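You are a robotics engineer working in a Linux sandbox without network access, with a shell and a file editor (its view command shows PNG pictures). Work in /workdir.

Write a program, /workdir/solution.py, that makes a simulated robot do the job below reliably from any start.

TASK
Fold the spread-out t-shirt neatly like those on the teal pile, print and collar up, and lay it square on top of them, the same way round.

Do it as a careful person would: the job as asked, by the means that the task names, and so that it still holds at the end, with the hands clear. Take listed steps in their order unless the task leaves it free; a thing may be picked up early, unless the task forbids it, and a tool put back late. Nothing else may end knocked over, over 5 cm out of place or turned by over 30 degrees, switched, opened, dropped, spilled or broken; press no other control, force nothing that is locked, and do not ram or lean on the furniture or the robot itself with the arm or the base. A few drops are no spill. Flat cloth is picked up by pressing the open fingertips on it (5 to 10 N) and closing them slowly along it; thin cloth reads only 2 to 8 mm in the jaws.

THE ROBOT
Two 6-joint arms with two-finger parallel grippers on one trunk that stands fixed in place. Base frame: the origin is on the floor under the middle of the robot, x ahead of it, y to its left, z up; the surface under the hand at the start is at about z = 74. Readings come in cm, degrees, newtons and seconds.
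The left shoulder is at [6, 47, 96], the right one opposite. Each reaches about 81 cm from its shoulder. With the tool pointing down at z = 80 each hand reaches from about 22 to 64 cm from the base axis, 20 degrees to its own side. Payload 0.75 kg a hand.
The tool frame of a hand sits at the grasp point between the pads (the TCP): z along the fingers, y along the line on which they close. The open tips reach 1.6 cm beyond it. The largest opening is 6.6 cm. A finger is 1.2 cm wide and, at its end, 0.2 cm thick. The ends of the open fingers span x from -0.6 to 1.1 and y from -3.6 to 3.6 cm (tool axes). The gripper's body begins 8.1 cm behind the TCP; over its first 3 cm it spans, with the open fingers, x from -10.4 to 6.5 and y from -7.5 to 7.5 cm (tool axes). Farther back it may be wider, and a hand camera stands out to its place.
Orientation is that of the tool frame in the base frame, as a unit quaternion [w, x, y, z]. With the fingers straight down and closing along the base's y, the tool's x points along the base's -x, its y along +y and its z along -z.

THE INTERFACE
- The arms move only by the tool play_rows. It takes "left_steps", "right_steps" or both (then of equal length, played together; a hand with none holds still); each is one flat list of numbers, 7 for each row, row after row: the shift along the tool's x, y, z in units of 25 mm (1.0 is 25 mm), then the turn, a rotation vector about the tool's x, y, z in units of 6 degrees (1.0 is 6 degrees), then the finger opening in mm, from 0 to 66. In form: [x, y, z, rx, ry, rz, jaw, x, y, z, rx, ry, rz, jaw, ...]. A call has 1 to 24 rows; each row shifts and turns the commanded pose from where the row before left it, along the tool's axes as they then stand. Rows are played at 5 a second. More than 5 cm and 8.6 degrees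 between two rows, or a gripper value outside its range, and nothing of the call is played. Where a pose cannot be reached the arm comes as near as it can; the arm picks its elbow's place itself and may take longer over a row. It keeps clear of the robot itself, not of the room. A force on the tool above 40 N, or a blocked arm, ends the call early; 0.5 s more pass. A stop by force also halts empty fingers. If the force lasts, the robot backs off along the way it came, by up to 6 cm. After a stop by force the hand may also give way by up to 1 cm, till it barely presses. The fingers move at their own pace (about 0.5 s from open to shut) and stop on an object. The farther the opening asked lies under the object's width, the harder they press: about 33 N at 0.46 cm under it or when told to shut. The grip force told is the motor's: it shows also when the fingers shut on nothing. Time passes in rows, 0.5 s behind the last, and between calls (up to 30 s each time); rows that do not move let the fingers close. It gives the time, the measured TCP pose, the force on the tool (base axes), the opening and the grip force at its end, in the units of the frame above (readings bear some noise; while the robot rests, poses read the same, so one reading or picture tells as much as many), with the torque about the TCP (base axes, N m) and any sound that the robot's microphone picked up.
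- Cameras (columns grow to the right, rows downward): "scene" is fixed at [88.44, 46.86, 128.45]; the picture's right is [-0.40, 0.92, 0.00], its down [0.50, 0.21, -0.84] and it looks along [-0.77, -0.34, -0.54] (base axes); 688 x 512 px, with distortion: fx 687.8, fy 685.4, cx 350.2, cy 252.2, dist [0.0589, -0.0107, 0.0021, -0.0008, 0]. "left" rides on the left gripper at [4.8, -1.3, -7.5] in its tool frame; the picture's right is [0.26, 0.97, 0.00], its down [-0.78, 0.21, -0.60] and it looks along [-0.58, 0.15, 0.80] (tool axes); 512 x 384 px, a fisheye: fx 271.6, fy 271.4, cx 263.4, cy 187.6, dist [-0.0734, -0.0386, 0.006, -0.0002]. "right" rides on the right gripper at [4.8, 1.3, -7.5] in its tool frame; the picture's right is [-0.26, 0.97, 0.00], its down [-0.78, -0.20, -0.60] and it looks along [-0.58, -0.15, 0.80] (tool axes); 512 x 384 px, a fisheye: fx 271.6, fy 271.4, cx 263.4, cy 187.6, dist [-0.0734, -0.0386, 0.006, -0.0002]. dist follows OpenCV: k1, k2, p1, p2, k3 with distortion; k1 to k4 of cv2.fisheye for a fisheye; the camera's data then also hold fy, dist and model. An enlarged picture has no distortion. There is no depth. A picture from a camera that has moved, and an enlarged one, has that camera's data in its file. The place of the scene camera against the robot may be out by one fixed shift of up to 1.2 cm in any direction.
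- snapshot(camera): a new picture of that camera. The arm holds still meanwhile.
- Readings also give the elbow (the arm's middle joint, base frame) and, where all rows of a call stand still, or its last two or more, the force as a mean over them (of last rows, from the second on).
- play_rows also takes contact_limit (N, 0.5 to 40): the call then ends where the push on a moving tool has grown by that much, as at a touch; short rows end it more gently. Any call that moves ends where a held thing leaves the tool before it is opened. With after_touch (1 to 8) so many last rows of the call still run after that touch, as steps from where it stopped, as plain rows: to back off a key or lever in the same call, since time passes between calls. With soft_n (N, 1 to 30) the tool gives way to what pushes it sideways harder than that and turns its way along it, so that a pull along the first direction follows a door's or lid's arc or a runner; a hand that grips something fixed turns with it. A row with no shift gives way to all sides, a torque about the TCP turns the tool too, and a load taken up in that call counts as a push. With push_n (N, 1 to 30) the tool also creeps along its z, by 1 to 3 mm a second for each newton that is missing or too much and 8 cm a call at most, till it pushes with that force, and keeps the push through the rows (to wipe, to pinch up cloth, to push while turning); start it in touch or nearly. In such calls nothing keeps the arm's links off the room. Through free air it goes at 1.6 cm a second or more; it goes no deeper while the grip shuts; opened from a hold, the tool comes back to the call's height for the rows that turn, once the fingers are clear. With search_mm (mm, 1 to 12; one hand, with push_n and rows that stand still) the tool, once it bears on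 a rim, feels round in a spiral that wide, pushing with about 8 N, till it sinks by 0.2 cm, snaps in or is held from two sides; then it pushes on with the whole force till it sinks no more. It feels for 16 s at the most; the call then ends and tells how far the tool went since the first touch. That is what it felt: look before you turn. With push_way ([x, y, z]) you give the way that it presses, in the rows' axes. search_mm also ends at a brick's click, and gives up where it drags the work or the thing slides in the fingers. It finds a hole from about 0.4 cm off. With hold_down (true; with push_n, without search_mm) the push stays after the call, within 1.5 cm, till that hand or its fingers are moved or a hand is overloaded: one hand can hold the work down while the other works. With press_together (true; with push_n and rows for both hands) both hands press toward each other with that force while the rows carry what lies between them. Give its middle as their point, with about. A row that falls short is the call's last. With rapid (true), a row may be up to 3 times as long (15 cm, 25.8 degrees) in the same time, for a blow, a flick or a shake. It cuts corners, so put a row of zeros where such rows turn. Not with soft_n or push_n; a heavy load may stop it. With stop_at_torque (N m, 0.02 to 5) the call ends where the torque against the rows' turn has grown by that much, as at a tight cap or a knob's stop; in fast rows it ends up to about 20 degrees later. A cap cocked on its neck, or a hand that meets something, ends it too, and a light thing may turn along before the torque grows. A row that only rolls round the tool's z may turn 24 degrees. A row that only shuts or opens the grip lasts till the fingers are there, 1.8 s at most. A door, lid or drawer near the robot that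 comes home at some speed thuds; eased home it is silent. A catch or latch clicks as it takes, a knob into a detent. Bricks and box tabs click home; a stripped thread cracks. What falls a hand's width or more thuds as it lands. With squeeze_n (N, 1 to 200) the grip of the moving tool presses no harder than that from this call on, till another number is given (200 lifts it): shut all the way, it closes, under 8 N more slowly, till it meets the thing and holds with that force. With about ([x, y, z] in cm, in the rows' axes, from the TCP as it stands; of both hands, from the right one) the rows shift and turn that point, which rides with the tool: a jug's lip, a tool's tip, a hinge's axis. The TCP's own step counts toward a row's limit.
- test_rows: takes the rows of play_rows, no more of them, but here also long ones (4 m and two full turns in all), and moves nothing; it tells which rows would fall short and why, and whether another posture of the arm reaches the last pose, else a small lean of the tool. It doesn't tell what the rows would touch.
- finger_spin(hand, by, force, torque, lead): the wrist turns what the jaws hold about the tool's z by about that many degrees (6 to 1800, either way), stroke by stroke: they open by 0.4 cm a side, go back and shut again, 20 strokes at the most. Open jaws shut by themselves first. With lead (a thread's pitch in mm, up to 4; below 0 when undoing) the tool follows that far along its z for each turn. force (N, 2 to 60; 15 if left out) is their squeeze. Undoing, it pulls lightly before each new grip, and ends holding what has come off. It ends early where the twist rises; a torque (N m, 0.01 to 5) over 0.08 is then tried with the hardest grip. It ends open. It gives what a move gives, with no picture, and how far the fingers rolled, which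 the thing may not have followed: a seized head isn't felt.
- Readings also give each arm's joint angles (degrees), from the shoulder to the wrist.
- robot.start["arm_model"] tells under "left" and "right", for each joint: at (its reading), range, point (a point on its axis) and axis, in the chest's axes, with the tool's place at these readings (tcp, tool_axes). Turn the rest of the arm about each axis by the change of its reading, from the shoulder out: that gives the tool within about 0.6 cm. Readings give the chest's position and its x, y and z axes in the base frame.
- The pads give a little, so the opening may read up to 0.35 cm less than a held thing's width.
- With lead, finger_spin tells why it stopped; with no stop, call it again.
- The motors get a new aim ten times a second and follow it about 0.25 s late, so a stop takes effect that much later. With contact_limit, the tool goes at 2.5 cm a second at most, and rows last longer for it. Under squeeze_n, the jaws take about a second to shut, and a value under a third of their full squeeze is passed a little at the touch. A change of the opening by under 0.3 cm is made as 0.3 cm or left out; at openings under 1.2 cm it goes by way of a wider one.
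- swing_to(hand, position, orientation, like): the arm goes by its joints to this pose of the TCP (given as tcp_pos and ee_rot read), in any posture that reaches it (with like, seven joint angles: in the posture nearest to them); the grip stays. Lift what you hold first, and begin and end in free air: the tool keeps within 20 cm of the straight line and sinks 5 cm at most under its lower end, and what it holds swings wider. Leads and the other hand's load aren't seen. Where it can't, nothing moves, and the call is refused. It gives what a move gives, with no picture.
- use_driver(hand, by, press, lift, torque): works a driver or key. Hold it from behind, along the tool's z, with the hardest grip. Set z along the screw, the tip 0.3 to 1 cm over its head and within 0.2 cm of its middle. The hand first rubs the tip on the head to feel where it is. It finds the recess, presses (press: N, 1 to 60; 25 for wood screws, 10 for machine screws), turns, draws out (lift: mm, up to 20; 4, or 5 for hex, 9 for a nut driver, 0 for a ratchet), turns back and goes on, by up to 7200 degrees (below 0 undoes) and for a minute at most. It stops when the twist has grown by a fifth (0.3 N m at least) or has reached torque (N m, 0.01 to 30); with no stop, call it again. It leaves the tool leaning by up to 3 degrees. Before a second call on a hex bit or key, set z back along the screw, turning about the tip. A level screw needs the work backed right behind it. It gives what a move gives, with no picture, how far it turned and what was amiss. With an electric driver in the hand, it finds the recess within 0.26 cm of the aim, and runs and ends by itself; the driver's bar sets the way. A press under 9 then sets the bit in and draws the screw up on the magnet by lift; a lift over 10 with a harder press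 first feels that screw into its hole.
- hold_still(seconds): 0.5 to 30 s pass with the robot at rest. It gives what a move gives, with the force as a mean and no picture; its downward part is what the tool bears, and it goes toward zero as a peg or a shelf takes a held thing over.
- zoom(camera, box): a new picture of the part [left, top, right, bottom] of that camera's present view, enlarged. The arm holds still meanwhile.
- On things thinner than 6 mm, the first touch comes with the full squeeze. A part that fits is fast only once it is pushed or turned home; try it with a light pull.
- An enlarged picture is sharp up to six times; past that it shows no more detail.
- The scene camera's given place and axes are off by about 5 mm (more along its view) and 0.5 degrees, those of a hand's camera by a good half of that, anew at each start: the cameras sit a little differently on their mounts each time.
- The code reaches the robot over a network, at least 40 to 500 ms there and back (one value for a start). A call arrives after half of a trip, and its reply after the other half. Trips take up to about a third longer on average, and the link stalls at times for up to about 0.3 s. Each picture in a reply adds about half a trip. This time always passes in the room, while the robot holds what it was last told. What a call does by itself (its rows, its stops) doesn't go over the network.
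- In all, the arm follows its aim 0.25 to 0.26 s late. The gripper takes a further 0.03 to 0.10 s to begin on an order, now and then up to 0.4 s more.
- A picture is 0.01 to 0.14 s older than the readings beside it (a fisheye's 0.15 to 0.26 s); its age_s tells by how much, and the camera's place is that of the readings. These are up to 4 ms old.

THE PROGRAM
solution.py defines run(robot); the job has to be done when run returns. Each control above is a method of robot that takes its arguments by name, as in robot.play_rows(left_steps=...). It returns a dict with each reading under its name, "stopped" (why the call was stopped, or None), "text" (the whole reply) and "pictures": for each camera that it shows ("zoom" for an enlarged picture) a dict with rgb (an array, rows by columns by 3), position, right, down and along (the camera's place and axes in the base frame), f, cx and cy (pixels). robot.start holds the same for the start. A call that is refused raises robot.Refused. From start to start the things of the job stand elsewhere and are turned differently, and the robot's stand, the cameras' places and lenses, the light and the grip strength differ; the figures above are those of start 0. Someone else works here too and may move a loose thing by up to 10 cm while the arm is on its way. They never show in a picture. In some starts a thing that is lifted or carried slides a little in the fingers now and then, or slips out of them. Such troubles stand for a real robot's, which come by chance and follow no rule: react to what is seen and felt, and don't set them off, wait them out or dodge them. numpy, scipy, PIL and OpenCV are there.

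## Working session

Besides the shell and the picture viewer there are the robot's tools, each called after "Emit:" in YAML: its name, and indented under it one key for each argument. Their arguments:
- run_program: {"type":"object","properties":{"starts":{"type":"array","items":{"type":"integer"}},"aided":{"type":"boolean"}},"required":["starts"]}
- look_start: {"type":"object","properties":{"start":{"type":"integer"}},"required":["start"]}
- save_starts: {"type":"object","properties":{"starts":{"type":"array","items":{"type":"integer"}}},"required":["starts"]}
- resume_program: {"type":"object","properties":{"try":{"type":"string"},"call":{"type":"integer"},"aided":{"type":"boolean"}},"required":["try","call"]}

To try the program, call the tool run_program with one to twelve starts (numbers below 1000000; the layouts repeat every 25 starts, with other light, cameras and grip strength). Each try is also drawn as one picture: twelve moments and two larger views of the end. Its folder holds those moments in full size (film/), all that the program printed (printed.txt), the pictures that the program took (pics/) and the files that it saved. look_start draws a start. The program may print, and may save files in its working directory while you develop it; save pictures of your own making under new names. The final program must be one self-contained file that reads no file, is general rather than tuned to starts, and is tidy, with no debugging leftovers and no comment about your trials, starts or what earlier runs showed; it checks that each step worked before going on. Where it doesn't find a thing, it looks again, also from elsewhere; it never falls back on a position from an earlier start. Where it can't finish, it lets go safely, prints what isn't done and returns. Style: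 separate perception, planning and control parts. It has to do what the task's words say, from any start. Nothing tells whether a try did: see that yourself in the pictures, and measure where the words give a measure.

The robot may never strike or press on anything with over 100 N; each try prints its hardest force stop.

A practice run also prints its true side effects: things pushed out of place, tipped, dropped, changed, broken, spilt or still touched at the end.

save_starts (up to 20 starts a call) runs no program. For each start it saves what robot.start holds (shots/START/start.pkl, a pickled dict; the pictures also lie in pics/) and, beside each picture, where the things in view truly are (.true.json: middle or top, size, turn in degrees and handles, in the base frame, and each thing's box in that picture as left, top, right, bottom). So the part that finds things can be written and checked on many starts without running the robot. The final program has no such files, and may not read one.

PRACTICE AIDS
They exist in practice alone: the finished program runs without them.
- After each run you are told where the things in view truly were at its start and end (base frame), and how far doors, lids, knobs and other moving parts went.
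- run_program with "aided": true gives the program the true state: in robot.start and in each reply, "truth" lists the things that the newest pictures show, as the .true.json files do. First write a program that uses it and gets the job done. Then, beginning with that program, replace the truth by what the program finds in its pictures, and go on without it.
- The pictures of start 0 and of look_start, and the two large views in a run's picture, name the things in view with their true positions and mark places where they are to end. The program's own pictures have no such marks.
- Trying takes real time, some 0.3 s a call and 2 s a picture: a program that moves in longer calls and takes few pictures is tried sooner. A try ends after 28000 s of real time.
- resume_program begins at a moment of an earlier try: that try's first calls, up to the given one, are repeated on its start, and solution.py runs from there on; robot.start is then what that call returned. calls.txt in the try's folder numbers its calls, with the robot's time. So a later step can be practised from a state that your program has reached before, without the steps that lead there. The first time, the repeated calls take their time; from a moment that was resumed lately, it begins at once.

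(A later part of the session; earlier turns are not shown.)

```bash
cd /workdir && sed -n 420,830p solution.py
```

```text
        for scale in scales:
            origins, rays = self.rays()
            misses = np.array([garment.miss(origins, rays) for garment in garments])
            owner, miss = misses.argmin(0), misses.min(0)
            reach = (TABLE - origins[:, 2]) / rays[:, 2]
            slopes, pulls, spreads, normal = [], [], [], np.zeros((len(miss), 2))
            for number, garment in enumerate(garments):
                mine = (owner == number) & (miss < 12)
                slope = np.zeros((len(miss), len(garment.values)))
                for index in np.flatnonzero(garment.spread):
                    trial = garment.copy()
                    trial.values[index] += 1e-4
                    slope[mine, index] = (trial.miss(origins[mine], rays[mine]) - miss[mine]) / 1e-4
                normal -= slope[:, :2]
                slopes.append(slope)
                pulls.append(garment.prior - garment.values)
                spreads.append(garment.spread)
            shift = np.c_[normal, -(normal * rays[:, :2]).sum(1) / rays[:, 2]]
            by_pose = np.c_[np.radians(1) * reach[:, None] * np.cross(rays, shift), shift]
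            parts = np.split(by_pose, np.cumsum([len(view.border) for view in self.views])[:-1])
            for camera in cameras:
                values = self.calibration.values[camera]
                slopes.append(np.vstack([part @ view.basis if view.camera == camera
                                         else np.zeros((len(part), len(values)))
                                         for part, view in zip(parts, self.views)]))
                pulls.append(-values)
                spreads.append(Calibration.SPREAD[camera])
            slope, pull, spread = np.hstack(slopes), np.concatenate(pulls), np.concatenate(spreads)
            stiffness = 1 / np.maximum(spread, 1e-6) ** 2
            weight = 0.3 * (45 / np.maximum(reach, 35)) ** 2 / (scale ** 2 + miss ** 2) / (1 + (miss / scale / 3) ** 2)
            step = np.linalg.solve(slope.T @ (slope * weight[:, None]) + np.diag(stiffness),
                                   stiffness * pull - slope.T @ (weight * miss))
            for values in [g.values for g in garments] + [self.calibration.values[c] for c in cameras]:
                values += step[:len(values)]
                step = step[len(values):]
        return np.exp(-(miss / 0.4) ** 2).sum()

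    def border_of(self, garment, others=()):
        """Border points that belong to a garment, and how far outside its outline each lies."""
        origins, rays = self.rays()
        miss = garment.miss(origins, rays)
        mine = miss < np.min([np.full(len(miss), 12.0)] + [other.miss(origins, rays) for other in others], 0)
        return strike(origins, rays, (TABLE + garment.top) / 2)[mine], miss[mine]

    def edge(self, frame, u, side, expected):
        """How far to one side the cloth reaches at a place along a frame."""
        vs = np.arange(4, expected + 2, 0.1)
        cloth = self.cloth_at(np.array([frame(u, side * v, TABLE + Garment.THIN) for v in vs]))
        bare = np.flatnonzero(cloth < 0)
        return vs[bare[0]] if len(bare) else expected

    def agreement(self, garment, others=()):
        """Share of the border near a garment that runs along its outline; a print's border doesn't count."""
        miss = self.border_of(garment, others)[1]
        if garment.start > 0:
            miss = miss[miss > -2.5]
        return (np.sum(np.abs(miss) < 1.5) + 10) / (len(miss) + 10)

    def protrusion(self, garment, others=()):
        """How far cloth sticks out of a garment's outline."""
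        miss = np.sort(self.border_of(garment, others)[1])
        return miss[-8] if len(miss) > 8 else np.inf

    def support(self, garment, others=()):
        """Share of a garment's outline that the pictures bear out."""
        points, miss = self.border_of(garment, others)
        points = points[np.abs(miss) < 1, :2]
        if not len(points):
            return 0.0
        gaps = np.linalg.norm(garment.outline()[:, None, :2] - points, axis=2).min(1)
        return np.mean(gaps < 1.5 + garment.values[Garment.HEIGHT] / 4)


def folded(size, width, length, height):
    """Outline of a fully folded shirt of about these measures."""
    garment = Garment().expect(Garment.SIZE, size, 0).expect(Garment.HEIGHT, height, 0.4 * height)
    garment.expect(Garment.SIDE[LEFT] + Garment.SIDE[RIGHT], width / 2, 1.5)
    return garment.expect(Garment.END, garment.length - length, 2)


def find_spread_shirt(sight):
    """Find the spread shirt and calibrate the arms and cameras on its outline."""
    shirt = Garment()
    sight.search(shirt, range(-180, 180, 5))
    sight.fit([shirt], calibrate=True, scales=(6, 6, 4, 4, 3, 3, 2, 2, 1.3, 1.3, .8, .8, .5, .5))
    return shirt


def find_pile(sight, shirt):
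    """Find the pile, and which way round it lies: the collar takes up one end, so the print lies nearer the other."""
    pile = folded(shirt.size, 0.42 * shirt.length, 0.5 * shirt.length, 4)
    sight.search(pile, range(-90, 90, 6), others=[shirt])
    pivot = (pile.start + pile.length) / 2
    trials = [pile.copy().place(Frame(pile.middle - pivot * heading(yaw), yaw))
              for yaw in wrap(pile.frame.yaw + np.arange(0, 360, 90))]

    def merit(trial):
        agreeing = sight.fit([shirt.copy(), trial])
        _, length, width = trial.box()
        area, middle = sight.print_on(trial)
        return length > width, area > 10 and (trial.middle - middle) @ trial.frame.u > 0.5, agreeing

    return max(trials, key=merit)


def find_again(sight, shirt, pile):
    """Find shirt and pile near where they should be."""
    shirt, pile = shirt.copy(), pile.copy()
    sight.search(shirt, range(-24, 25, 4), 15, others=[pile])
    sight.search(pile, range(-18, 19, 6), 12, others=[shirt])
    sight.fit([shirt, pile])
    return shirt, pile


def find_hem(sight, strip):
    """Put a strip's outline on its hem end, which alone lies on the table; unchanged if that isn't seen."""
    seen = strip.copy().keep_shape(0.7)
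    agreeing = sight.around(strip.frame(0, 0), 14).fit([seen])
    return seen if agreeing > 30 and np.linalg.norm(seen.frame(0, 0) - strip.frame(0, 0)) < 6 else strip


def find_trail(sight, pile, thickness=1.8):
    """Point midway between the sides of a shirt that is drawn over the pile's collar end; None if one isn't seen.

    The sight holds the left and the right hand's picture, each of which shows the side next to that hand.
    """
    box, length, width = pile.box()
    edges = []
    for view, side in zip(sight.views, (LEFT, RIGHT)):
        u, v = box.local(strike(*Sight([view], sight.calibration).rays(), pile.top + thickness)).T
        outward = side * v[(0.68 * length < u) & (u < length) & (side * v > width / 2 - 1.8)]
        if len(outward) < 3:
            return None
        edges.append(side * np.percentile(outward, 60))
    return box(0.82 * length, np.mean(edges))


def measure_stack(sight, pile, thickness=3.5):
    """With the shirt on the pile: how far it overhangs, and the area and middle of its print."""
    stack = pile.copy().expect(Garment.HEIGHT, pile.values[Garment.HEIGHT] + thickness, 0)
    return sight.protrusion(stack), *sight.print_on(stack)


# ---------------------------------------------------------------- planning

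VIEWPOINTS = [{"left": ((42, 30, 98), 50), "right": ((40, -4, 98), -50)},
              {"left": ((45, 33, 106), -80), "right": ((40, -22, 106), 80)},
              {"left": ((28, 22, 110), 0), "right": ((30, -14, 110), 20)}]
NEAREST_X = 25.0  # nearer than this, a hand at the table meets the robot's own frame
HALF_SPAN = 7.2  # half the distance at which the hands can work side by side

# A station is a place for the shirt where both hands reach all that a fold needs. The shirt is slid there by
# two fingertips (holds, in its own axes), on a way that bulges round the pile.
Station = namedtuple("Station", "frame holds bulge")
SIDE_STATIONS = {LEFT: Station(Frame((39.5, -4), 62), {"left": (38, 12), "right": (7, -13)}, (0, 0)),
                 RIGHT: Station(Frame((30.5, -5.5), 84), {"left": (35, 5), "right": (3, 4)}, (0, 0))}
ACROSS_STATION = Station(Frame((69.5, 1.5), 181.5), {"left": (40.5, 0), "right": (12, 0.5)}, (5, 6))

# A grip is the pose in which open fingers press on the cloth, the hand's shift while they close and the least
# thickness that they have to get.
Grip = namedtuple("Grip", "pose shift thickness", defaults=[0.08])


def reaching(hand, tip, yaw, jaw, depth=1.0):
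    """Pose at a tip, with the fingers as nearly straight down as the reach allows."""
    return Pose(tip, lean(hand, tip, tool(yaw), depth=depth), jaw)


def view_poses(viewpoint):
    return {hand: reaching(hand, np.array(tip, float), yaw, OPEN) for hand, (tip, yaw) in viewpoint.items()}


def viewpoints_over(pile):
    """The right hand's camera above each long side of the pile in turn."""
    return [{"left": VIEWPOINTS[2]["left"], "right": (pile.middle + (0, -7 * side, 32), 80 * side)}
            for side in (LEFT, RIGHT)]


def raised(pose, height):
    return pose._replace(tip=pose.tip + height * UP)


def clear_of_pile(station, shirt, pile):
    """The station, moved to the left as far as it takes for the shirt to lie clear of the pile."""
    frame = station.frame
    while pile.distance(shirt.copy().place(frame).outline()).min() < 2.5:
        frame = Frame(frame.origin + (0, 0.5, 0), frame.yaw)
    return station._replace(frame=frame)


def fold_line(shirt, side, width):
    """Where to fold a side, by u. The second side makes up for some of what the first is off."""
    def line(u):
        off = width / 2 - shirt.fold_line(-side, u) if shirt.is_folded(-side) else 0
        return width / 2 + np.clip(0.6 * off, -1, 1)
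    return line


def plan_slide(shirt, station):
    """Fingertip paths that slide the shirt to a station and keep it taut between the hands."""
    start, goal = shirt.frame, station.frame
    bulge = at_height(station.bulge, 0) * min(abs(wrap(goal.yaw - start.yaw)) / 90, 1)

    def frame_at(share):
        frame = start.toward(goal, share, shirt.length / 2)
        return Frame(frame.origin + bulge * np.sin(np.pi * share), frame.yaw)

    def usable(hand, hold):
        tips = [frame_at(share)(*hold) for share in (0, 0.5, 1)]
        return all(tip[0] > NEAREST_X + 1.5 and tilt(reaching(hand, tip, 0, 0).rot) < 30 for tip in tips)

    inside = start.local(Sight.GRID[shirt.distance(Sight.GRID) < -2.8])
    holds = {}
    for hand, wanted in station.holds.items():
        nearest = inside[np.argsort(np.linalg.norm(inside - np.multiply(wanted, shirt.size), axis=1))]
        holds[hand] = next((hold for hold in nearest if usable(hand, hold)), None)
    if any(hold is None for hold in holds.values()) or np.linalg.norm(holds["left"] - holds["right"]) < 20:
        raise Unfinished("the shirt lies where the hands cannot slide it")

    way = max(np.linalg.norm(goal(*hold) - start(*hold)) for hold in holds.values())
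    frames = [frame_at(share) for share in np.linspace(0, 1, int(way / 1.6) + 3)]
    halfway, paths = frame_at(0.5), {}
    for hand, hold in holds.items():
        stretch = 0.5 * unit(hold - np.mean(list(holds.values()), 0))
        yaw = bearing(hand, halfway(*hold)) - halfway.yaw
        paths[hand] = [reaching(hand, frame(*(hold + stretch * min(i / 3, 1)), shirt.top), frame.yaw + yaw, 0, depth=3)
                       for i, frame in enumerate(frames)]
    return paths


class SideFold:
    """One side is taken at hem and sleeve, carried over in an arc and stroked flat."""

    JAW, STROKE_JAW = 40, 25
    EDGE = {"left": (32.3, 25.0), "right": (2.2, 16.65)}
    # Cloth in the fingers and in the bend of the fold, and the way that the body is drawn along.
    TAKE_UP = {LEFT: {"left": 8.8, "right": 6.8}, RIGHT: {"left": 9.8, "right": 5.4}}
    STROKE = {"left": 6.0, "right": 3.8}

    def __init__(self, shirt, side, line, edges):
        frame, self.inward = shirt.frame, -side * shirt.frame.v
        self.yaw, self.grips, self.ends = frame.yaw, {}, {}
        self.height = (shirt.top if shirt.is_folded(-side) else TABLE + 0.6) + 1.7
        for hand, (u, v) in edges.items():
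            tip, rot = frame(u, side * (v - 1), TABLE + Garment.THIN), tool(frame.yaw)
            pose = Pose(tip, lean(hand, tip, rot, axis=rot[:, 1], depth=2), self.JAW)
            self.grips[hand] = Grip(pose, self.inward * 0.9)
            self.ends[hand] = frame(u, side * min(2 * line(u) - v + self.TAKE_UP[side][hand], v - 2), self.height)

    def within_reach(self):
        grips = [grip.pose for grip in self.grips.values()]
        strokes = [path[-1] for path in self.release().values()]
        return (all(tilt(pose.rot) < 20 for pose in grips) and all(tilt(pose.rot) < 30 for pose in strokes)
                and all(pose.tip[0] > NEAREST_X - 1.5 for pose in grips + strokes))

    def carry(self, tips):
        paths = {}
        for hand, start in tips.items():
            end = self.ends[hand] + 1.3 * UP
            rise = 0.4 * np.linalg.norm(end - start)
            paths[hand] = [reaching(hand, start + (end - start) * (1 - np.cos(angle)) / 2 + rise * np.sin(angle) * UP,
                                    self.yaw, 0) for angle in np.linspace(0, np.pi, 13)[1:]]
        return paths

    def release(self):
        return {hand: [reaching(hand, end + self.inward * way, self.yaw, jaw)
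                       for way, jaw in stroke(self.STROKE[hand], self.STROKE_JAW)]
                for hand, end in self.ends.items()}


def stroke(length, jaw):
    """Way and jaw opening, step by step, of letting go and stroking on."""
    return [(0, 0), (0.25, jaw)] + [(0.25 + length * share, jaw) for share in (0.15, 0.4, 0.7, 1)]


def side_by_side(frame, places, jaws=0, half_span=HALF_SPAN, splay=70, pitch=0):
    """Paths of both hands, leaning apart, through places (u, z) on the axis of a frame that points ahead."""
    paths = {}
    for hand, side in zip(HANDS, (LEFT, RIGHT)):
        rot = turn(pitch * frame.v - 10 * side * frame.u) @ tool(frame.yaw + side * splay)
        tips = [frame(u, side * half_span, z) for u, z in places]
        paths[hand] = [Pose(tip, lean(hand, tip, rot, depth=1.5), jaw)
                       for tip, jaw in zip(tips, np.broadcast_to(jaws, len(tips)))]
    return paths


def joined(*parts):
    return {hand: [pose for part in parts for pose in part[hand]] for hand in parts[0]}


class FoldAcross:
    """The strip is lifted by its shoulders, which draws the hem nearer, and the collar is laid over the hem."""

    JAW, SPLAY, LIFT, ROLL = 40, 50, 21.5, 13
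    MAX_TILT = 47  # a hand that leans farther has no bend left in its wrist
    INSET = 2.4, 0.85  # from the collar's end and from the side
    GATHER = 0.3  # way of each hand toward the middle as it closes
    DRAWN, STROKE = 0.62 * LIFT, 6.0
    BEND, BEYOND_GRIP = 4.6, 6.4  # cloth in the bend of the fold, and from where the hands let go to the collar's end

    def __init__(self, strip, length):
        box, self.strip_length, _ = strip.box()
        self.frame, self.length = Frame(box(self.strip_length, 0), box.yaw + 180), length
        half_width = np.mean([strip.fold_line(side, strip.length) for side in (LEFT, RIGHT)])
        half_span = max(half_width - self.INSET[1], HALF_SPAN)
        poses = side_by_side(self.frame, [(self.INSET[0], TABLE + 0.5)], self.JAW, half_span, self.SPLAY)
        self.grips = {hand: Grip(poses[hand][0], 0.9 * heading(self.frame.yaw + side * (self.SPLAY - 90)))
                      for hand, side in zip(HANDS, (LEFT, RIGHT))}
        self.half_span = half_span - self.GATHER

    def within_reach(self):
        return (all(NEAREST_X + 0.5 < grip.pose.tip[0] < NEAREST_X + 5.5 for grip in self.grips.values())
                and all(abs(self.frame(u, 0)[1]) < 4.5 for u in (0, self.strip_length - 6)))

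    def paths(self, frame, places, jaws=0):
        return side_by_side(frame, places, jaws, self.half_span, self.SPLAY)

    def lift(self):
        return self.paths(self.frame, [(self.INSET[0] + 0.7 + np.sin(np.pi * share), TABLE + 1 + self.LIFT * share)
                                       for share in np.linspace(0, 1, 8)[1:]])

    def drawn(self, strip):
        """The strip's outline, moved as far as lifting it draws the hem."""
        return strip.copy().place(Frame(strip.frame(self.DRAWN, 0), strip.frame.yaw))

    def spine(self, drawn):
        """Frame in the middle of the fold that gives the upper half its length, with the hem lying as it does."""
        hem = drawn.box()[0].origin
        yaw = yaw_of(hem - self.frame(self.INSET[0], 0, 0))
        return Frame(hem - (self.strip_length - self.length - self.BEND) * heading(yaw), yaw)

    def carry(self, spine):
        """The collar is let down again and rolled over low, since the sleeves would swing open if they hung free.

        The lean of the stroke is taken early, so that the arms lag in the same way all along.
        """
        start, end = spine.local(self.frame(self.INSET[0] + 0.7, 0))[0], self.length - self.BEYOND_GRIP
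        low = TABLE + self.ROLL
        down = self.paths(spine, [(start, low + 4), (start + 1, low + 1), (start + 4, low), (start + 9, low)])
        over = self.paths(spine, [(4, low + 1), (9, low), (end - 2, TABLE + 9), (end, TABLE + 4.5)])
        return joined(down, self.steady(over, spine))

    def release(self, spine):
        return self.steady(self.stroke(spine), spine)

    def back(self, height):
        """Both hands above where they took the collar."""
        return self.paths(self.frame, [(self.INSET[0] + 0.3, TABLE + height)])

    def pull(self):
        """For either hand, a fingertip's way on the strip that pulls the drawn hem out again."""
        start = self.strip_length - 2 * self.DRAWN
        places = [(start + way, TABLE + 1) for way in np.linspace(0, self.DRAWN, 9)]
        return side_by_side(self.frame, places, 0, 2, self.SPLAY)

    def stroke(self, spine):
        """Letting go and stroking on, as far as both hands reach."""
        for length in np.arange(self.STROKE, 0, -0.5):
            ways, jaws = zip(*stroke(length, 25))
            paths = self.paths(spine, [(self.length - self.BEYOND_GRIP + way, TABLE + 3.5) for way in ways], jaws)
            if all(tilt(path[-1].rot) < self.MAX_TILT for path in paths.values()):
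                break
        return paths

    def steady(self, paths, spine):
        last = self.stroke(spine)
        return {hand: [pose._replace(rot=last[hand][-1].rot) for pose in path] for hand, path in paths.items()}


class Transfer:
    """The folded shirt is taken at the corners of its fold and drawn onto the pile from behind.

    Only the fold is lifted, since the sides would spring open if the shirt hung.
    """

    JAW, INSET = 55, 1.2
    OVERHANG = 3.0  # of the fold, behind the fingertips
    HEIGHT = 7.5  # over the pile, at which the fold passes clear of its edge
    REACH = 74  # of the left hand at that height
    PITCH = 10  # at the end, to keep the fingers off the robot's frame
    SQUARING = 2.8, 1.7, 0.8, 0  # way left at the stops where the shirt is steered square
    MAX_TWIST = 8

    def __init__(self, parcel, pile, top_print):
        self.frame, self.length, self.width = parcel.box()
        poses = side_by_side(self.frame, [(self.INSET, TABLE + 1.3)], self.JAW)
        self.grips = {hand: Grip(path[0], self.frame.u * 0.9, 0.4) for hand, path in poses.items()}
        box, length, _ = pile.box()
        start = (length - self.length) / 2
        start += max(NEAREST_X - 1.6 - box(start + self.OVERHANG, 0)[0], 0)
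        self.target = Frame(box(start, np.clip(box.local(top_print)[1], -1, 1)), box.yaw)
        self.top, self.behind, self.twist = pile.top, length - start + 1.5, 0.0

    def offset(self, u):
        """How far to the left of its target the fold has to stay for the left hand to reach it."""
        along, across = self.target.local(SHOULDER["left"]) - (u, HALF_SPAN)
        return max(across - np.sqrt(max(self.REACH ** 2 - along ** 2, 0)), 0)

    def within_reach(self):
        return abs(wrap(self.target.yaw - self.frame.yaw)) < 45 and self.offset(self.OVERHANG) < 1.5

    def at(self, u, v, height, jaw=0):
        pitch = np.interp(u, (self.OVERHANG + 3, self.length / 2), (self.PITCH, 0))
        frame = Frame(self.target(u, v), self.target.yaw + self.twist)
        return side_by_side(frame, [(0, self.top + height)], jaw, pitch=pitch)

    def round_the_corner(self):
        start = Frame(self.frame(self.INSET + 0.9, 0), self.frame.yaw)
        beside = min(self.target.local(start.origin)[1], self.width + 2)
        corner = Frame(self.target(self.behind, beside), self.target.yaw)
        rising = [side_by_side(start.toward(corner, share), [(0, self.top + self.HEIGHT * share)])
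```

```bash
cd /workdir && sed -n 830,1243p solution.py
```

```text
        rising = [side_by_side(start.toward(corner, share), [(0, self.top + self.HEIGHT * share)])
                  for share in (0.4, 1)]
        return joined(*rising, self.at(self.behind, self.offset(self.behind), self.HEIGHT))

    def place_of(self, tips):
        return self.target.local(list(tips.values())).mean(0)

    def legs(self, tips):
        """What is left of the way over the pile, as pairs of places along it."""
        start = np.clip(self.place_of(tips)[0], self.OVERHANG + 0.5, self.behind)
        ends = [start] + [u for u in (self.length / 2, *np.add(self.OVERHANG, self.SQUARING)) if u < start]
        return list(zip(ends, ends[1:]))

    def draw(self, first, last):
        """One leg of the way, which runs over the pile's far edge to its axis and down along that."""
        def place(u):
            height = np.interp(u, (self.OVERHANG + 1, self.length / 2), (4.2, self.HEIGHT))
            return self.at(u, max(self.offset(u), self.offset(self.behind) - 0.55 * (self.behind - u)), height)

        return joined(*map(place, np.linspace(first, last, int((first - last) / 2.2) + 3)[1:]))

    def covers_pile(self, u):
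        return u <= self.OVERHANG + self.SQUARING[0]

    def steer(self, trail):
        """Turn the held fold, so that a point on the trailing shirt's axis comes onto the pile's."""
        if trail is not None:
            off = yaw_of(self.target.local(trail) - (self.OVERHANG, 0))
            self.twist = np.clip(self.twist - off, -self.MAX_TWIST, self.MAX_TWIST)

    def set_down(self, tips):
        """The way down to the pile from where the hands are, and grips on the fold as it then lies."""
        u, v = self.place_of(tips)
        u = max(u - 1.5, self.OVERHANG)
        poses = self.at(u, v, 1.3, self.JAW)
        return self.at(u, v, 3.2), {hand: Grip(path[0], self.target.u * 0.9) for hand, path in poses.items()}

    def release(self):
        return joined(*[self.at(self.OVERHANG, 0, 2.9, jaw) for jaw in (0, 28, 28, 28)])


# ---------------------------------------------------------------- control

class Arms:
    """Moves the hands through true poses, and tells where they are and whether they hold cloth."""

    MAX_SHIFT, MAX_TURN = 4.9, 8.4
    CLOSING = (0, .13, .26, .39, .52, .65, 1, 1, 1)  # a small last step would be left out, and the grip be weak

    def __init__(self, robot, calibration):
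        self.robot, self.calibration, self.reading = robot, calibration, robot.start
        self.taken = {}
        self.aim = {hand: Pose(*self.read(hand), min(10 * self.reading[f"{hand}_opening"], OPEN)) for hand in HANDS}

    def read(self, hand):
        w, x, y, z = self.reading[f"{hand}_ee_rot"]
        rot = Rotation.from_quat([x, y, z, w]).as_matrix()
        return np.array(self.reading[f"{hand}_tcp_pos"]) + TCP_TO_TIP * rot[:, 2], rot

    def pose(self, hand):
        return Pose(*self.calibration.shifted(hand, *self.read(hand), 1), self.aim[hand].jaw)

    def tips(self):
        return {hand: self.pose(hand).tip for hand in HANDS}

    def holds(self, hand, thickness=0.08):
        return (self.aim[hand].jaw == 0 and self.reading[f"{hand}_opening"] > thickness
                and self.reading[f"{hand}_grasp_force"] > 0.7)

    def empty(self):
        return [hand for hand in HANDS if not self.holds(hand)]

    def follow(self, paths, step=4.4, trim=(0, 0, 0), at_once=24, **options):
        """Go through paths of equal length. `trim` is the share of the present lag to make up for, by axis."""
        poses = {}
        for hand, path in paths.items():
            lag = np.clip(self.aim[hand].tip - self.read(hand)[0], -2.5, 2.5) * trim
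            poses[hand] = [self.aim[hand]]
            for pose in path:
                tip, rot = self.calibration.shifted(hand, pose.tip, pose.rot, -1)
                poses[hand].append(Pose(tip + lag, rot, pose.jaw))
        rows = []
        for legs in zip(*[zip(path, path[1:]) for path in poses.values()]):
            count = max(max(np.linalg.norm(b.tip - a.tip) / step, np.linalg.norm(turn_between(a.rot, b.rot)) / 7.5)
                        for a, b in legs)
            for share in np.linspace(0, 1, int(count) + 2)[1:]:
                rows.append({hand: self._between(hand, a, b, share) for hand, (a, b) in zip(poses, legs)})
        return self._play(rows, at_once, options)

    @staticmethod
    def _between(hand, first, second, share):
        tip = first.tip + share * (second.tip - first.tip)
        rot = first.rot @ turn(share * turn_between(first.rot, second.rot))
        return Pose(tip, lean(hand, tip, rot), first.jaw + share * (second.jaw - first.jaw))

    def _step(self, hand, pose):
        """The seven numbers that take a hand's aim toward a pose."""
        aim = self.aim[hand]
        twist = turn_between(aim.rot, pose.rot)
        twist *= min(1, self.MAX_TURN / max(np.linalg.norm(twist), 1e-9))
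        rot = aim.rot @ turn(twist)
        swing = TCP_TO_TIP * (rot[:, 2] - aim.rot[:, 2])
        shift = pose.tip - aim.tip - swing
        shift *= min(1, self.MAX_SHIFT / max(np.linalg.norm(shift), 1e-9))
        self.aim[hand] = Pose(aim.tip + shift + swing, rot, float(np.clip(pose.jaw, 0, OPEN)))
        return [float(value) for value in (*aim.rot.T @ shift / 2.5, *twist / 6, self.aim[hand].jaw)]

    def _call(self, batch, options):
        """Play rows in one call. Returns how many of them were played, and why the call was stopped."""
        steps, aims = {f"{hand}_steps": [] for hand in batch[0]}, [dict(self.aim)]
        for row in batch:
            for hand, pose in row.items():
                steps[f"{hand}_steps"] += self._step(hand, pose)
            aims.append(dict(self.aim))
        try:
            self.reading = self.robot.play_rows(**steps, **options)
        except self.robot.Refused:
            self.reading = self.robot.hold_still(seconds=0.5)
            gaps = [sum(np.linalg.norm(aim[hand].tip - self.read(hand)[0]) for hand in HANDS) for aim in aims]
            done = len(batch) if gaps[-1] < min(gaps) + 2 else int(np.argmin(gaps))
            self.aim = aims[done]
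            return done, ""
        stopped = self.reading["stopped"] or ""
        early = re.search(r"(?:stopped in|the arm can:) row (\d+)", self.reading["text"])
        done = int(np.clip(int(early.group(1)), 1, len(batch))) if early else len(batch)
        if early or stopped or "push_n" in options:
            for hand, pose in batch[done - 1].items():
                self.aim[hand] = Pose(*self.read(hand), pose.jaw)
        return done, stopped

    def _play(self, rows, at_once, options):
        """Play rows, going on past those that fall short. False if a force, a loss or repeated stops ended it."""
        stops, pressing = 0, "push_n" in options
        while rows:
            done, stopped = self._call(rows[:at_once], options)
            stops += done < len(rows[:at_once])
            if (stopped and not (pressing and "left the tool" in stopped)) or stops > 8:
                return False
            last, rows = rows[max(done - 1, 0)], rows[done:]
            if pressing and rows:
                sunk = {hand: self.aim[hand].tip[2] - pose.tip[2] for hand, pose in last.items()}
                rows = [{hand: raised(pose, sunk[hand]) for hand, pose in row.items()} for row in [last] * 2 + rows]
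        return True

    def travel(self, goals):
        """Rise clear of the cloth, then go to poses in free air."""
        paths = {}
        for hand, goal in goals.items():
            here = self.pose(hand)
            clear = raised(here, float(np.clip(TABLE + 15 - here.tip[2], 0, 8)))
            paths[hand] = [clear, goal, goal]
        if not self.follow(paths):
            raise Unfinished("an arm was stopped on its way")

    def hover(self, poses):
        """Come to rest above poses, from the outside so that the hands keep apart while they turn."""
        above = {hand: raised(pose, 7) for hand, pose in poses.items()}
        outward = 4 * unit(above["left"].tip - above["right"].tip)
        self.travel({hand: pose._replace(tip=pose.tip + side * outward + 4 * UP)
                     for (hand, pose), side in zip(sorted(above.items()), (LEFT, RIGHT))})
        self.follow({hand: [pose, pose] for hand, pose in above.items()})

    def press(self, paths, force, rest):
        """Set the fingertips on the first poses of paths, then go along them while pressing down."""
        self.follow({hand: [raised(path[0], 2), raised(path[0], 0.6)] for hand, path in paths.items()})
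        return self.follow({hand: [raised(path[0], 0.2)] * rest + [raised(pose, 0.2) for pose in path[1:]]
                            for hand, path in paths.items()}, trim=(1, 1, 0.7), push_n=force)

    def pinch(self, grips):
        """Press the open fingers on the cloth, close them slowly and lift a little. Returns the hands that missed."""
        self.press({hand: [Pose(pose.tip + shift * share, pose.rot, pose.jaw * (1 - share)) for share in self.CLOSING]
                    for hand, (pose, shift, _) in grips.items()}, force=6, rest=6)
        self.follow({hand: [Pose(pose.tip + shift + 2 * UP, pose.rot, 0)] for hand, (pose, shift, _) in grips.items()})
        self.taken = {hand: self.pose(hand) for hand in HANDS}
        return [hand for hand, grip in grips.items() if not self.holds(hand, grip.thickness)]

    def take(self, grips):
        """Pinch the cloth, once more and a little farther in with a hand that misses. Returns whether all hold it."""
        missed = self.pinch(grips)
        if missed:
            self.let_go(missed)
            missed = self.pinch({hand: Grip(pose._replace(tip=pose.tip + shift), shift)
                                 for hand, (pose, shift, _) in grips.items() if hand in missed})
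        return not missed

    def carry(self, paths, **pace):
        """Go through paths with the cloth. Returns whether both hands got there with it."""
        return self.follow(paths, **pace) and not self.empty()

    def put_back(self, paths):
        """Go back along paths, from as far as the hands have come to where they took the cloth, and let go."""
        gone = np.argmin([np.linalg.norm(pose.tip - self.pose("left").tip) for pose in paths["left"]])
        self.follow({hand: path[gone::-1] + [self.taken[hand]] for hand, path in paths.items()}, step=3.5)
        self.let_go()

    def let_go(self, hands=HANDS):
        """Lift the fingertips off, open them and rise."""
        poses = {hand: self.pose(hand) for hand in hands}
        self.follow({hand: [raised(pose, 1.5), raised(pose, 1.8)._replace(jaw=28), raised(pose, 7)._replace(jaw=28)]
                     for hand, pose in poses.items()})

    def views(self, cameras=CAMERAS, pictures=None):
        """New pictures, or given ones, of the robot as it stands."""
        return [View(camera, (pictures or self.robot.snapshot(camera=camera)["pictures"])[camera],
                     self.read(camera) if camera in HANDS else None) for camera in cameras]


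# ---------------------------------------------------------------- the job

class Job:
    TRIES = 3

    def __init__(self, robot):
        self.calibration = Calibration()
        self.arms = Arms(robot, self.calibration)
        self.start_pictures = robot.start["pictures"]
        self.shirt = self.pile = self.sight = None
        self.width = self.length = 0.0

    def look_from(self, viewpoints, cameras=CAMERAS):
        views = []
        for viewpoint in viewpoints:
            self.arms.travel(view_poses(viewpoint))
            views += self.arms.views(cameras)
        return views

    def well_seen(self):
        return min(self.sight.support(self.shirt, [self.pile]), self.sight.support(self.pile, [self.shirt])) > 0.6

    def survey(self):
        """Find shirt and pile, calibrate the robot on them and take the pile's measures."""
        views = self.arms.views(self.start_pictures, self.start_pictures)
        for _ in range(self.TRIES):
            self.sight = Sight(views + self.look_from(VIEWPOINTS), self.calibration)
            self.shirt = find_spread_shirt(self.sight)
            self.pile = find_pile(self.sight, self.shirt)
            self.sight.fit([self.shirt, self.pile], calibrate=True, scales=(1, .7, .5, .4, .3, .3, .3))
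            if self.well_seen():
                _, length, width = self.pile.box()
                self.length, self.width = length + 1.1, width - 1.1
                self.shirt.keep_shape(0)
                self.pile.keep_shape(0)
                return
            views = []
        raise Unfinished("no spread shirt and pile were found")

    def observe(self, *outcomes):
        """Find shirt and pile again, from more places if need be. The shirt is as before or like one of `outcomes`."""
        expected = [(shirt, self.pile) for shirt in (self.shirt, *outcomes)]
        for viewpoints in (VIEWPOINTS[1:], VIEWPOINTS):
            self.sight = Sight(self.look_from(viewpoints), self.calibration)
            found = [find_again(self.sight, *pair) for pair in expected]
            self.shirt, self.pile = max(found, key=lambda pair: self.sight.cover(pair[0]))
            if self.well_seen():
                return
        raise Unfinished("the shirt doesn't lie as it should")

    def approach(self, poses):
        """Hover over poses. Returns False, with their new places found, if shirt or pile have been moved."""
        self.arms.hover(poses)
        sight, shirt, pile = Sight(self.arms.views(), self.calibration), self.shirt, self.pile
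        if min(sight.agreement(shirt, [pile]), sight.agreement(pile, [shirt])) < 0.85:
            self.observe()
            if max(shirt.gap(self.shirt), pile.gap(self.pile)) > 1.2:
                return False
            self.arms.hover(poses)
        return True

    def slide_to(self, station):
        station = clear_of_pile(station, self.shirt, self.pile)
        paths = plan_slide(self.shirt, station)
        if not self.approach({hand: path[0] for hand, path in paths.items()}):
            return
        self.arms.press(paths, force=3, rest=5)
        start, tips = self.shirt.frame, self.arms.tips()
        holds = {hand: start.local(path[0].tip) for hand, path in paths.items()}
        yaw = yaw_of(tips["left"] - tips["right"]) - yaw_of(holds["left"] - holds["right"])
        self.shirt.place(Frame(tips["right"] - Frame((0, 0), yaw)(*holds["right"]), yaw))
        self.observe()

    def grasp(self, grips):
        """Take the cloth with both hands. If it has moved or a hand misses it, look for it again instead."""
        if not self.approach({hand: grip.pose for hand, grip in grips.items()}):
            return False
        if self.arms.take(grips):
            return True
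        self.arms.let_go()
        self.observe()
        return False

    def fold_side(self, side):
        for _ in range(2 * self.TRIES):
            line = fold_line(self.shirt, side, self.width)
            edges = {hand: (u, self.sight.edge(self.shirt.frame, u, side, v))
                     for hand, (u, v) in zip(SideFold.EDGE, np.array(list(SideFold.EDGE.values())) * self.shirt.size)}
            fold = SideFold(self.shirt, side, line, edges)
            if not fold.within_reach():
                self.slide_to(SIDE_STATIONS[side])
            elif self.grasp(fold.grips):
                arc = fold.carry(self.arms.tips())
                if self.arms.carry(arc):
                    self.arms.follow(fold.release(), trim=(1, 1, 0.7))
                else:
                    self.arms.put_back(arc)
                wanted = np.array([line(0), line(self.shirt.length)])
                self.observe(self.shirt.copy().expect(Garment.SIDE[side], wanted, 3).expect(Garment.HEIGHT, 1.2, 0))
                folds = [self.shirt.values[Garment.SIDE[one]] for one in (LEFT, RIGHT) if self.shirt.is_folded(one)]
                if self.shirt.is_folded(side) and np.max(np.sum(np.subtract(folds, self.width / 2), 0)) < 4.5:
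                    return
        raise Unfinished("the side of the shirt could not be folded")

    def fold_across(self):
        for _ in range(2 * self.TRIES):
            fold = FoldAcross(self.shirt, self.length)
            if not fold.within_reach():
                self.slide_to(ACROSS_STATION)
            elif self.grasp(fold.grips):
                if self.arms.carry(fold.lift(), step=3.5):
                    spine = fold.spine(find_hem(Sight(self.arms.views(), self.calibration), fold.drawn(self.shirt)))
                    if self.arms.carry(fold.carry(spine), step=3.5):
                        self.arms.follow(fold.release(spine), trim=(1, 1, 1))
                        self.check_parcel(spine)
                        return
                self.lay_out(fold)
        raise Unfinished("the shirt could not be folded in half")

    def lay_out(self, fold):
        """Undo a begun fold across: one hand holds the collar where it lay while the empty one pulls the hem out."""
        self.arms.follow(fold.back(9), step=3.5)
        if len(self.arms.empty()) == 1:
            hand, = self.arms.empty()
            path = fold.pull()[hand]
            self.arms.travel({hand: raised(path[0], 7)})
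            self.arms.press({hand: path}, force=3, rest=5)
            self.arms.travel({hand: raised(path[-1], 7)})
        self.arms.follow({hand: path for hand, path in fold.back(2).items() if self.arms.holds(hand)})
        self.arms.let_go()
        self.observe()

    def check_parcel(self, spine):
        """The folded shirt has to show its print and be about as large as those on the pile."""
        parcel = folded(self.shirt.size, self.width, self.length, 2.2)
        self.observe(parcel.place(Frame(spine(-parcel.start, 0), spine.yaw)))
        off = np.abs(np.subtract(self.shirt.box()[1:], self.pile.box()[1:])).max()
        if off > 3.5 or self.sight.print_on(self.shirt)[0] < 0.4 * self.sight.print_on(self.pile)[0]:
            raise Unfinished("the folded shirt isn't like those on the pile")

    def take_up(self):
        """Take the folded shirt by its fold and bring that behind the pile."""
        for _ in range(2 * self.TRIES):
            transfer = Transfer(self.shirt, self.pile, self.sight.print_on(self.pile)[1])
            if not transfer.within_reach():
                raise Unfinished("the pile lies where both hands cannot bring the shirt onto it")
            if self.grasp(transfer.grips):
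                way = transfer.round_the_corner()
                if self.arms.carry(way, step=2.5, at_once=8):
                    return transfer
                self.arms.put_back(way)
                self.observe()
        raise Unfinished("the folded shirt could not be taken up")

    def draw_leg(self, transfer, first, last):
        if transfer.covers_pile(first):
            transfer.steer(find_trail(Sight(self.arms.views(HANDS), self.calibration), self.pile))
        return self.arms.carry(transfer.draw(first, last), step=2.5, trim=(1, 1, 0.7), at_once=8)

    def draw(self, transfer):
        """Draw the shirt over the pile. If a hand loses it, the fold is set down and that hand takes it again."""
        for _ in range(self.TRIES):
            if all(self.draw_leg(transfer, *leg) for leg in transfer.legs(self.arms.tips())):
                return
            lowering, grips = transfer.set_down(self.arms.tips())
            self.arms.follow(lowering)
            for hand in self.arms.empty():
                self.arms.let_go([hand])
                if not self.arms.take({hand: grips[hand]}):
                    raise Unfinished("the shirt slipped from a hand over the pile")
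        raise Unfinished("the shirt could not be drawn onto the pile")

    def lay_on_pile(self):
        transfer = self.take_up()
        self.draw(transfer)
        release = transfer.release()
        self.arms.follow(release, trim=(0, 1, 0.7))
        self.arms.follow({hand: [raised(path[-1], 8)] for hand, path in release.items()})
        self.check_stack()

    def check_stack(self):
        """The shirt has to cover the pile as the topmost one did, print up, with nothing hanging over."""
        wanted_area, wanted_middle = self.sight.print_on(self.pile)
        self.sight = Sight(self.look_from(viewpoints_over(self.pile), ["right"]), self.calibration)
        overhang, area, middle = measure_stack(self.sight, self.pile)
        if self.sight.cover(self.shirt) > 0 or area < 0.6 * wanted_area:
            raise Unfinished("the shirt doesn't lie print up on the pile")
        off = max(overhang, np.linalg.norm((middle - wanted_middle)[:2]))
        if off > 2.5:
            raise Unfinished(f"the shirt lies on the pile, but {off:.1f} cm off it")


def run(robot):
    job = Job(robot)
    steps = [("find the shirt and the pile", job.survey),
             ("fold the left side", lambda: job.fold_side(LEFT)),
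             ("fold the right side", lambda: job.fold_side(RIGHT)),
             ("fold the shirt in half", job.fold_across),
             ("lay it on the pile", job.lay_on_pile)]
    for number, (_, step) in enumerate(steps):
        try:
            step()
        except (Unfinished, robot.Refused) as reason:
            print(f"Stopped: {reason}. Not done: {', '.join(name for name, _ in steps[number:])}.")
            job.arms.let_go()
            return
    print("The shirt is folded and lies on the pile.")
```

```bash
cd /workdir && cat dev/fin.py && python3 dev/fin.py 041 24 62 63 64 65 66 67 68 69 70 71 72 && ls runs/041_start24 runs/041_start24/film runs/041_start24/pics | head -120
```

```text
"""fin.py run starts: final scene crop and the two right-camera pictures"""
import sys, cv2, numpy as np, glob
run=sys.argv[1]; cols=[]
for s in sys.argv[2].split(','):
    d=f'/workdir/runs/{run}_start{s}'
    f=cv2.imread(sorted(glob.glob(d+'/film/*.png'))[-1])
    def crop(im,side):
        b,g,r=cv2.GaussianBlur(im,(0,0),1).astype(float).transpose(2,0,1)
        lo,hi=np.percentile(r,(90,98)); m=(r>=lo)&(r<=hi); k=[np.median(c[m]) for c in (b,g,r)]
        b,g,r=b*186/k[0],g*200/k[1],r*208/k[2]
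        t=(np.minimum(g-r,1.5*(b-r))/(g+r+20)>.16).astype(np.uint8)
        t=cv2.morphologyEx(t,cv2.MORPH_OPEN,np.ones((7,7),np.uint8))
        n,l,st,c=cv2.connectedComponentsWithStats(t)
        if n<2: return np.zeros((300,300,3),np.uint8)
        i=1+st[1:,4].argmax(); x,y,w,h,_=st[i]
        return cv2.resize(cv2.getRectSubPix(im,(side,side),(x+w/2,y+h/2)),(300,300),interpolation=cv2.INTER_CUBIC)
    P=sorted(glob.glob(d+'/pics/*_right.png'))[-2:]
    col=np.vstack([crop(f,200)]+[crop(cv2.imread(p),230) for p in P])
    cv2.putText(col,s,(3,16),0,.6,(0,0,255),2); cols.append(col)
cv2.imwrite('/workdir/pics/s.png',np.hstack(cols))
runs/041_start24:
calls.txt
film
film.png
pics
printed.txt
solution.py

runs/041_start24/film:
00_0s.png
01_16s.png
02_29s.png
03_52s.png
04_65s.png
05_77s.png
06_94s.png
07_103s.png
08_119s.png
09_143s.png
10_152s.png
11_186s.png

runs/041_start24/pics:
000_left.json
000_left.png
000_right.json
000_right.png
000_scene.json
000_scene.png
002_left.json
002_left.png
003_right.json
003_right.png
004_scene.json
004_scene.png
006_left.json
006_left.png
007_right.json
007_right.png
008_scene.json
008_scene.png
010_left.json
010_left.png
011_right.json
011_right.png
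012_scene.json
012_scene.png
016_left.json
016_left.png
017_right.json
017_right.png
018_scene.json
018_scene.png
023_left.json
023_left.png
024_right.json
024_right.png
025_scene.json
025_scene.png
027_left.json
027_left.png
028_right.json
028_right.png
029_scene.json
029_scene.png
032_left.json
032_left.png
033_right.json
033_right.png
034_scene.json
034_scene.png
043_left.json
043_left.png
044_right.json
044_right.png
045_scene.json
045_scene.png
047_left.json
047_left.png
048_right.json
048_right.png
049_scene.json
049_scene.png
052_left.json
052_left.png
053_right.json
053_right.png
054_scene.json
054_scene.png
059_left.json
059_left.png
060_right.json
060_right.png
061_scene.json
061_scene.png
063_left.json
063_left.png
064_right.json
064_right.png
065_scene.json
065_scene.png
069_left.json
069_left.png
070_right.json
070_right.png
071_scene.json
071_scene.png
081_left.json
081_left.png
082_right.json
082_right.png
083_scene.json
083_scene.png
085_left.json
085_left.png
086_right.json
086_right.png
087_scene.json
087_scene.png
090_left.json
```

View /workdir/runs/041_start24/film.png

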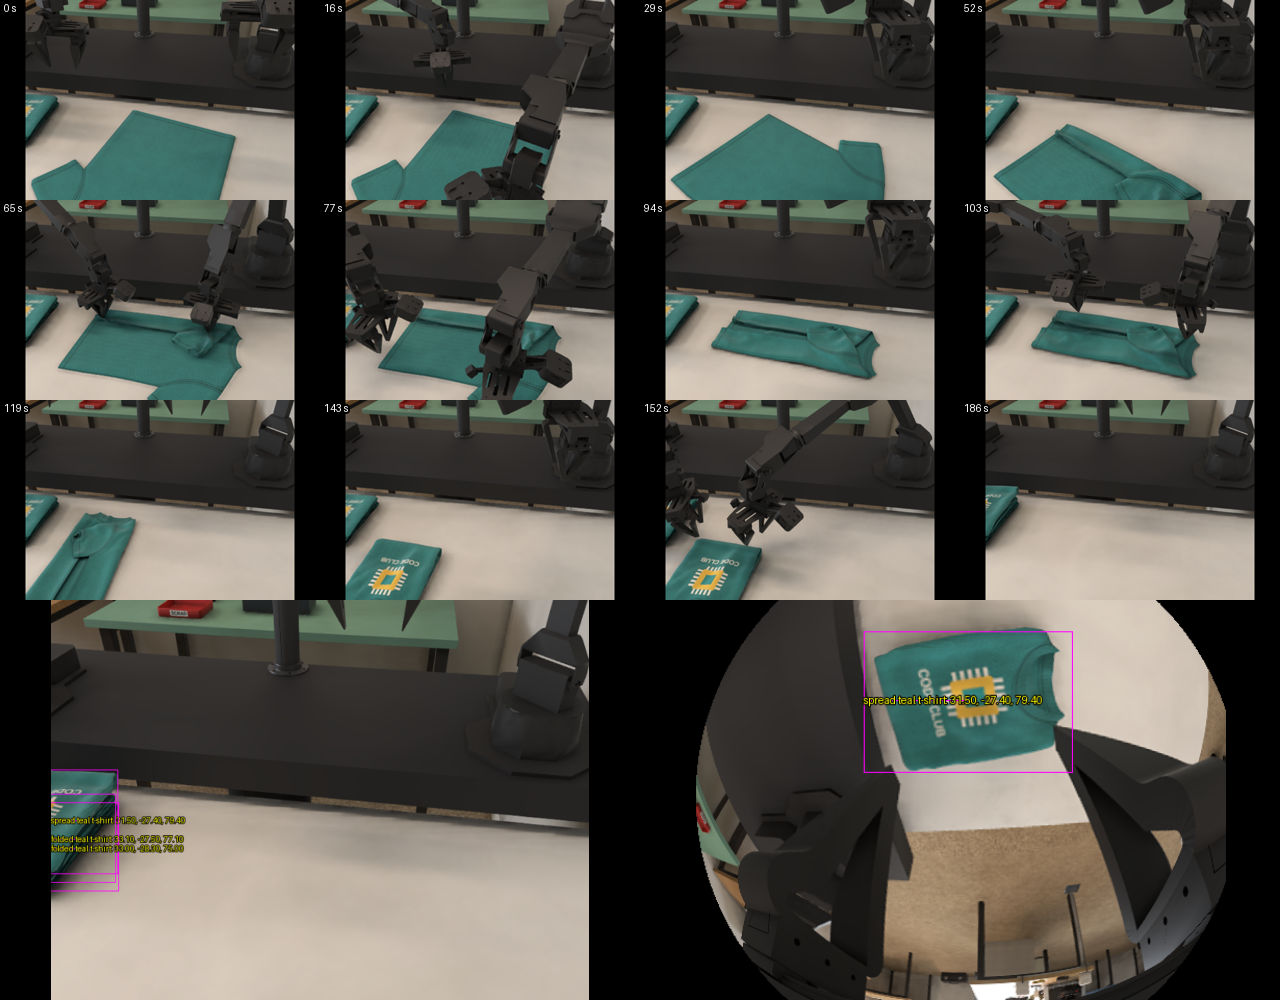

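```bash
cd /workdir && python3 dev/fin.py 041 24,62,63,64,65,66 && cp pics/s.png pics/s041a.png && python3 dev/fin.py 041 67,68,69,70,71,72 && cp pics/s.png pics/s041b.png
```

```text
(no output)
```

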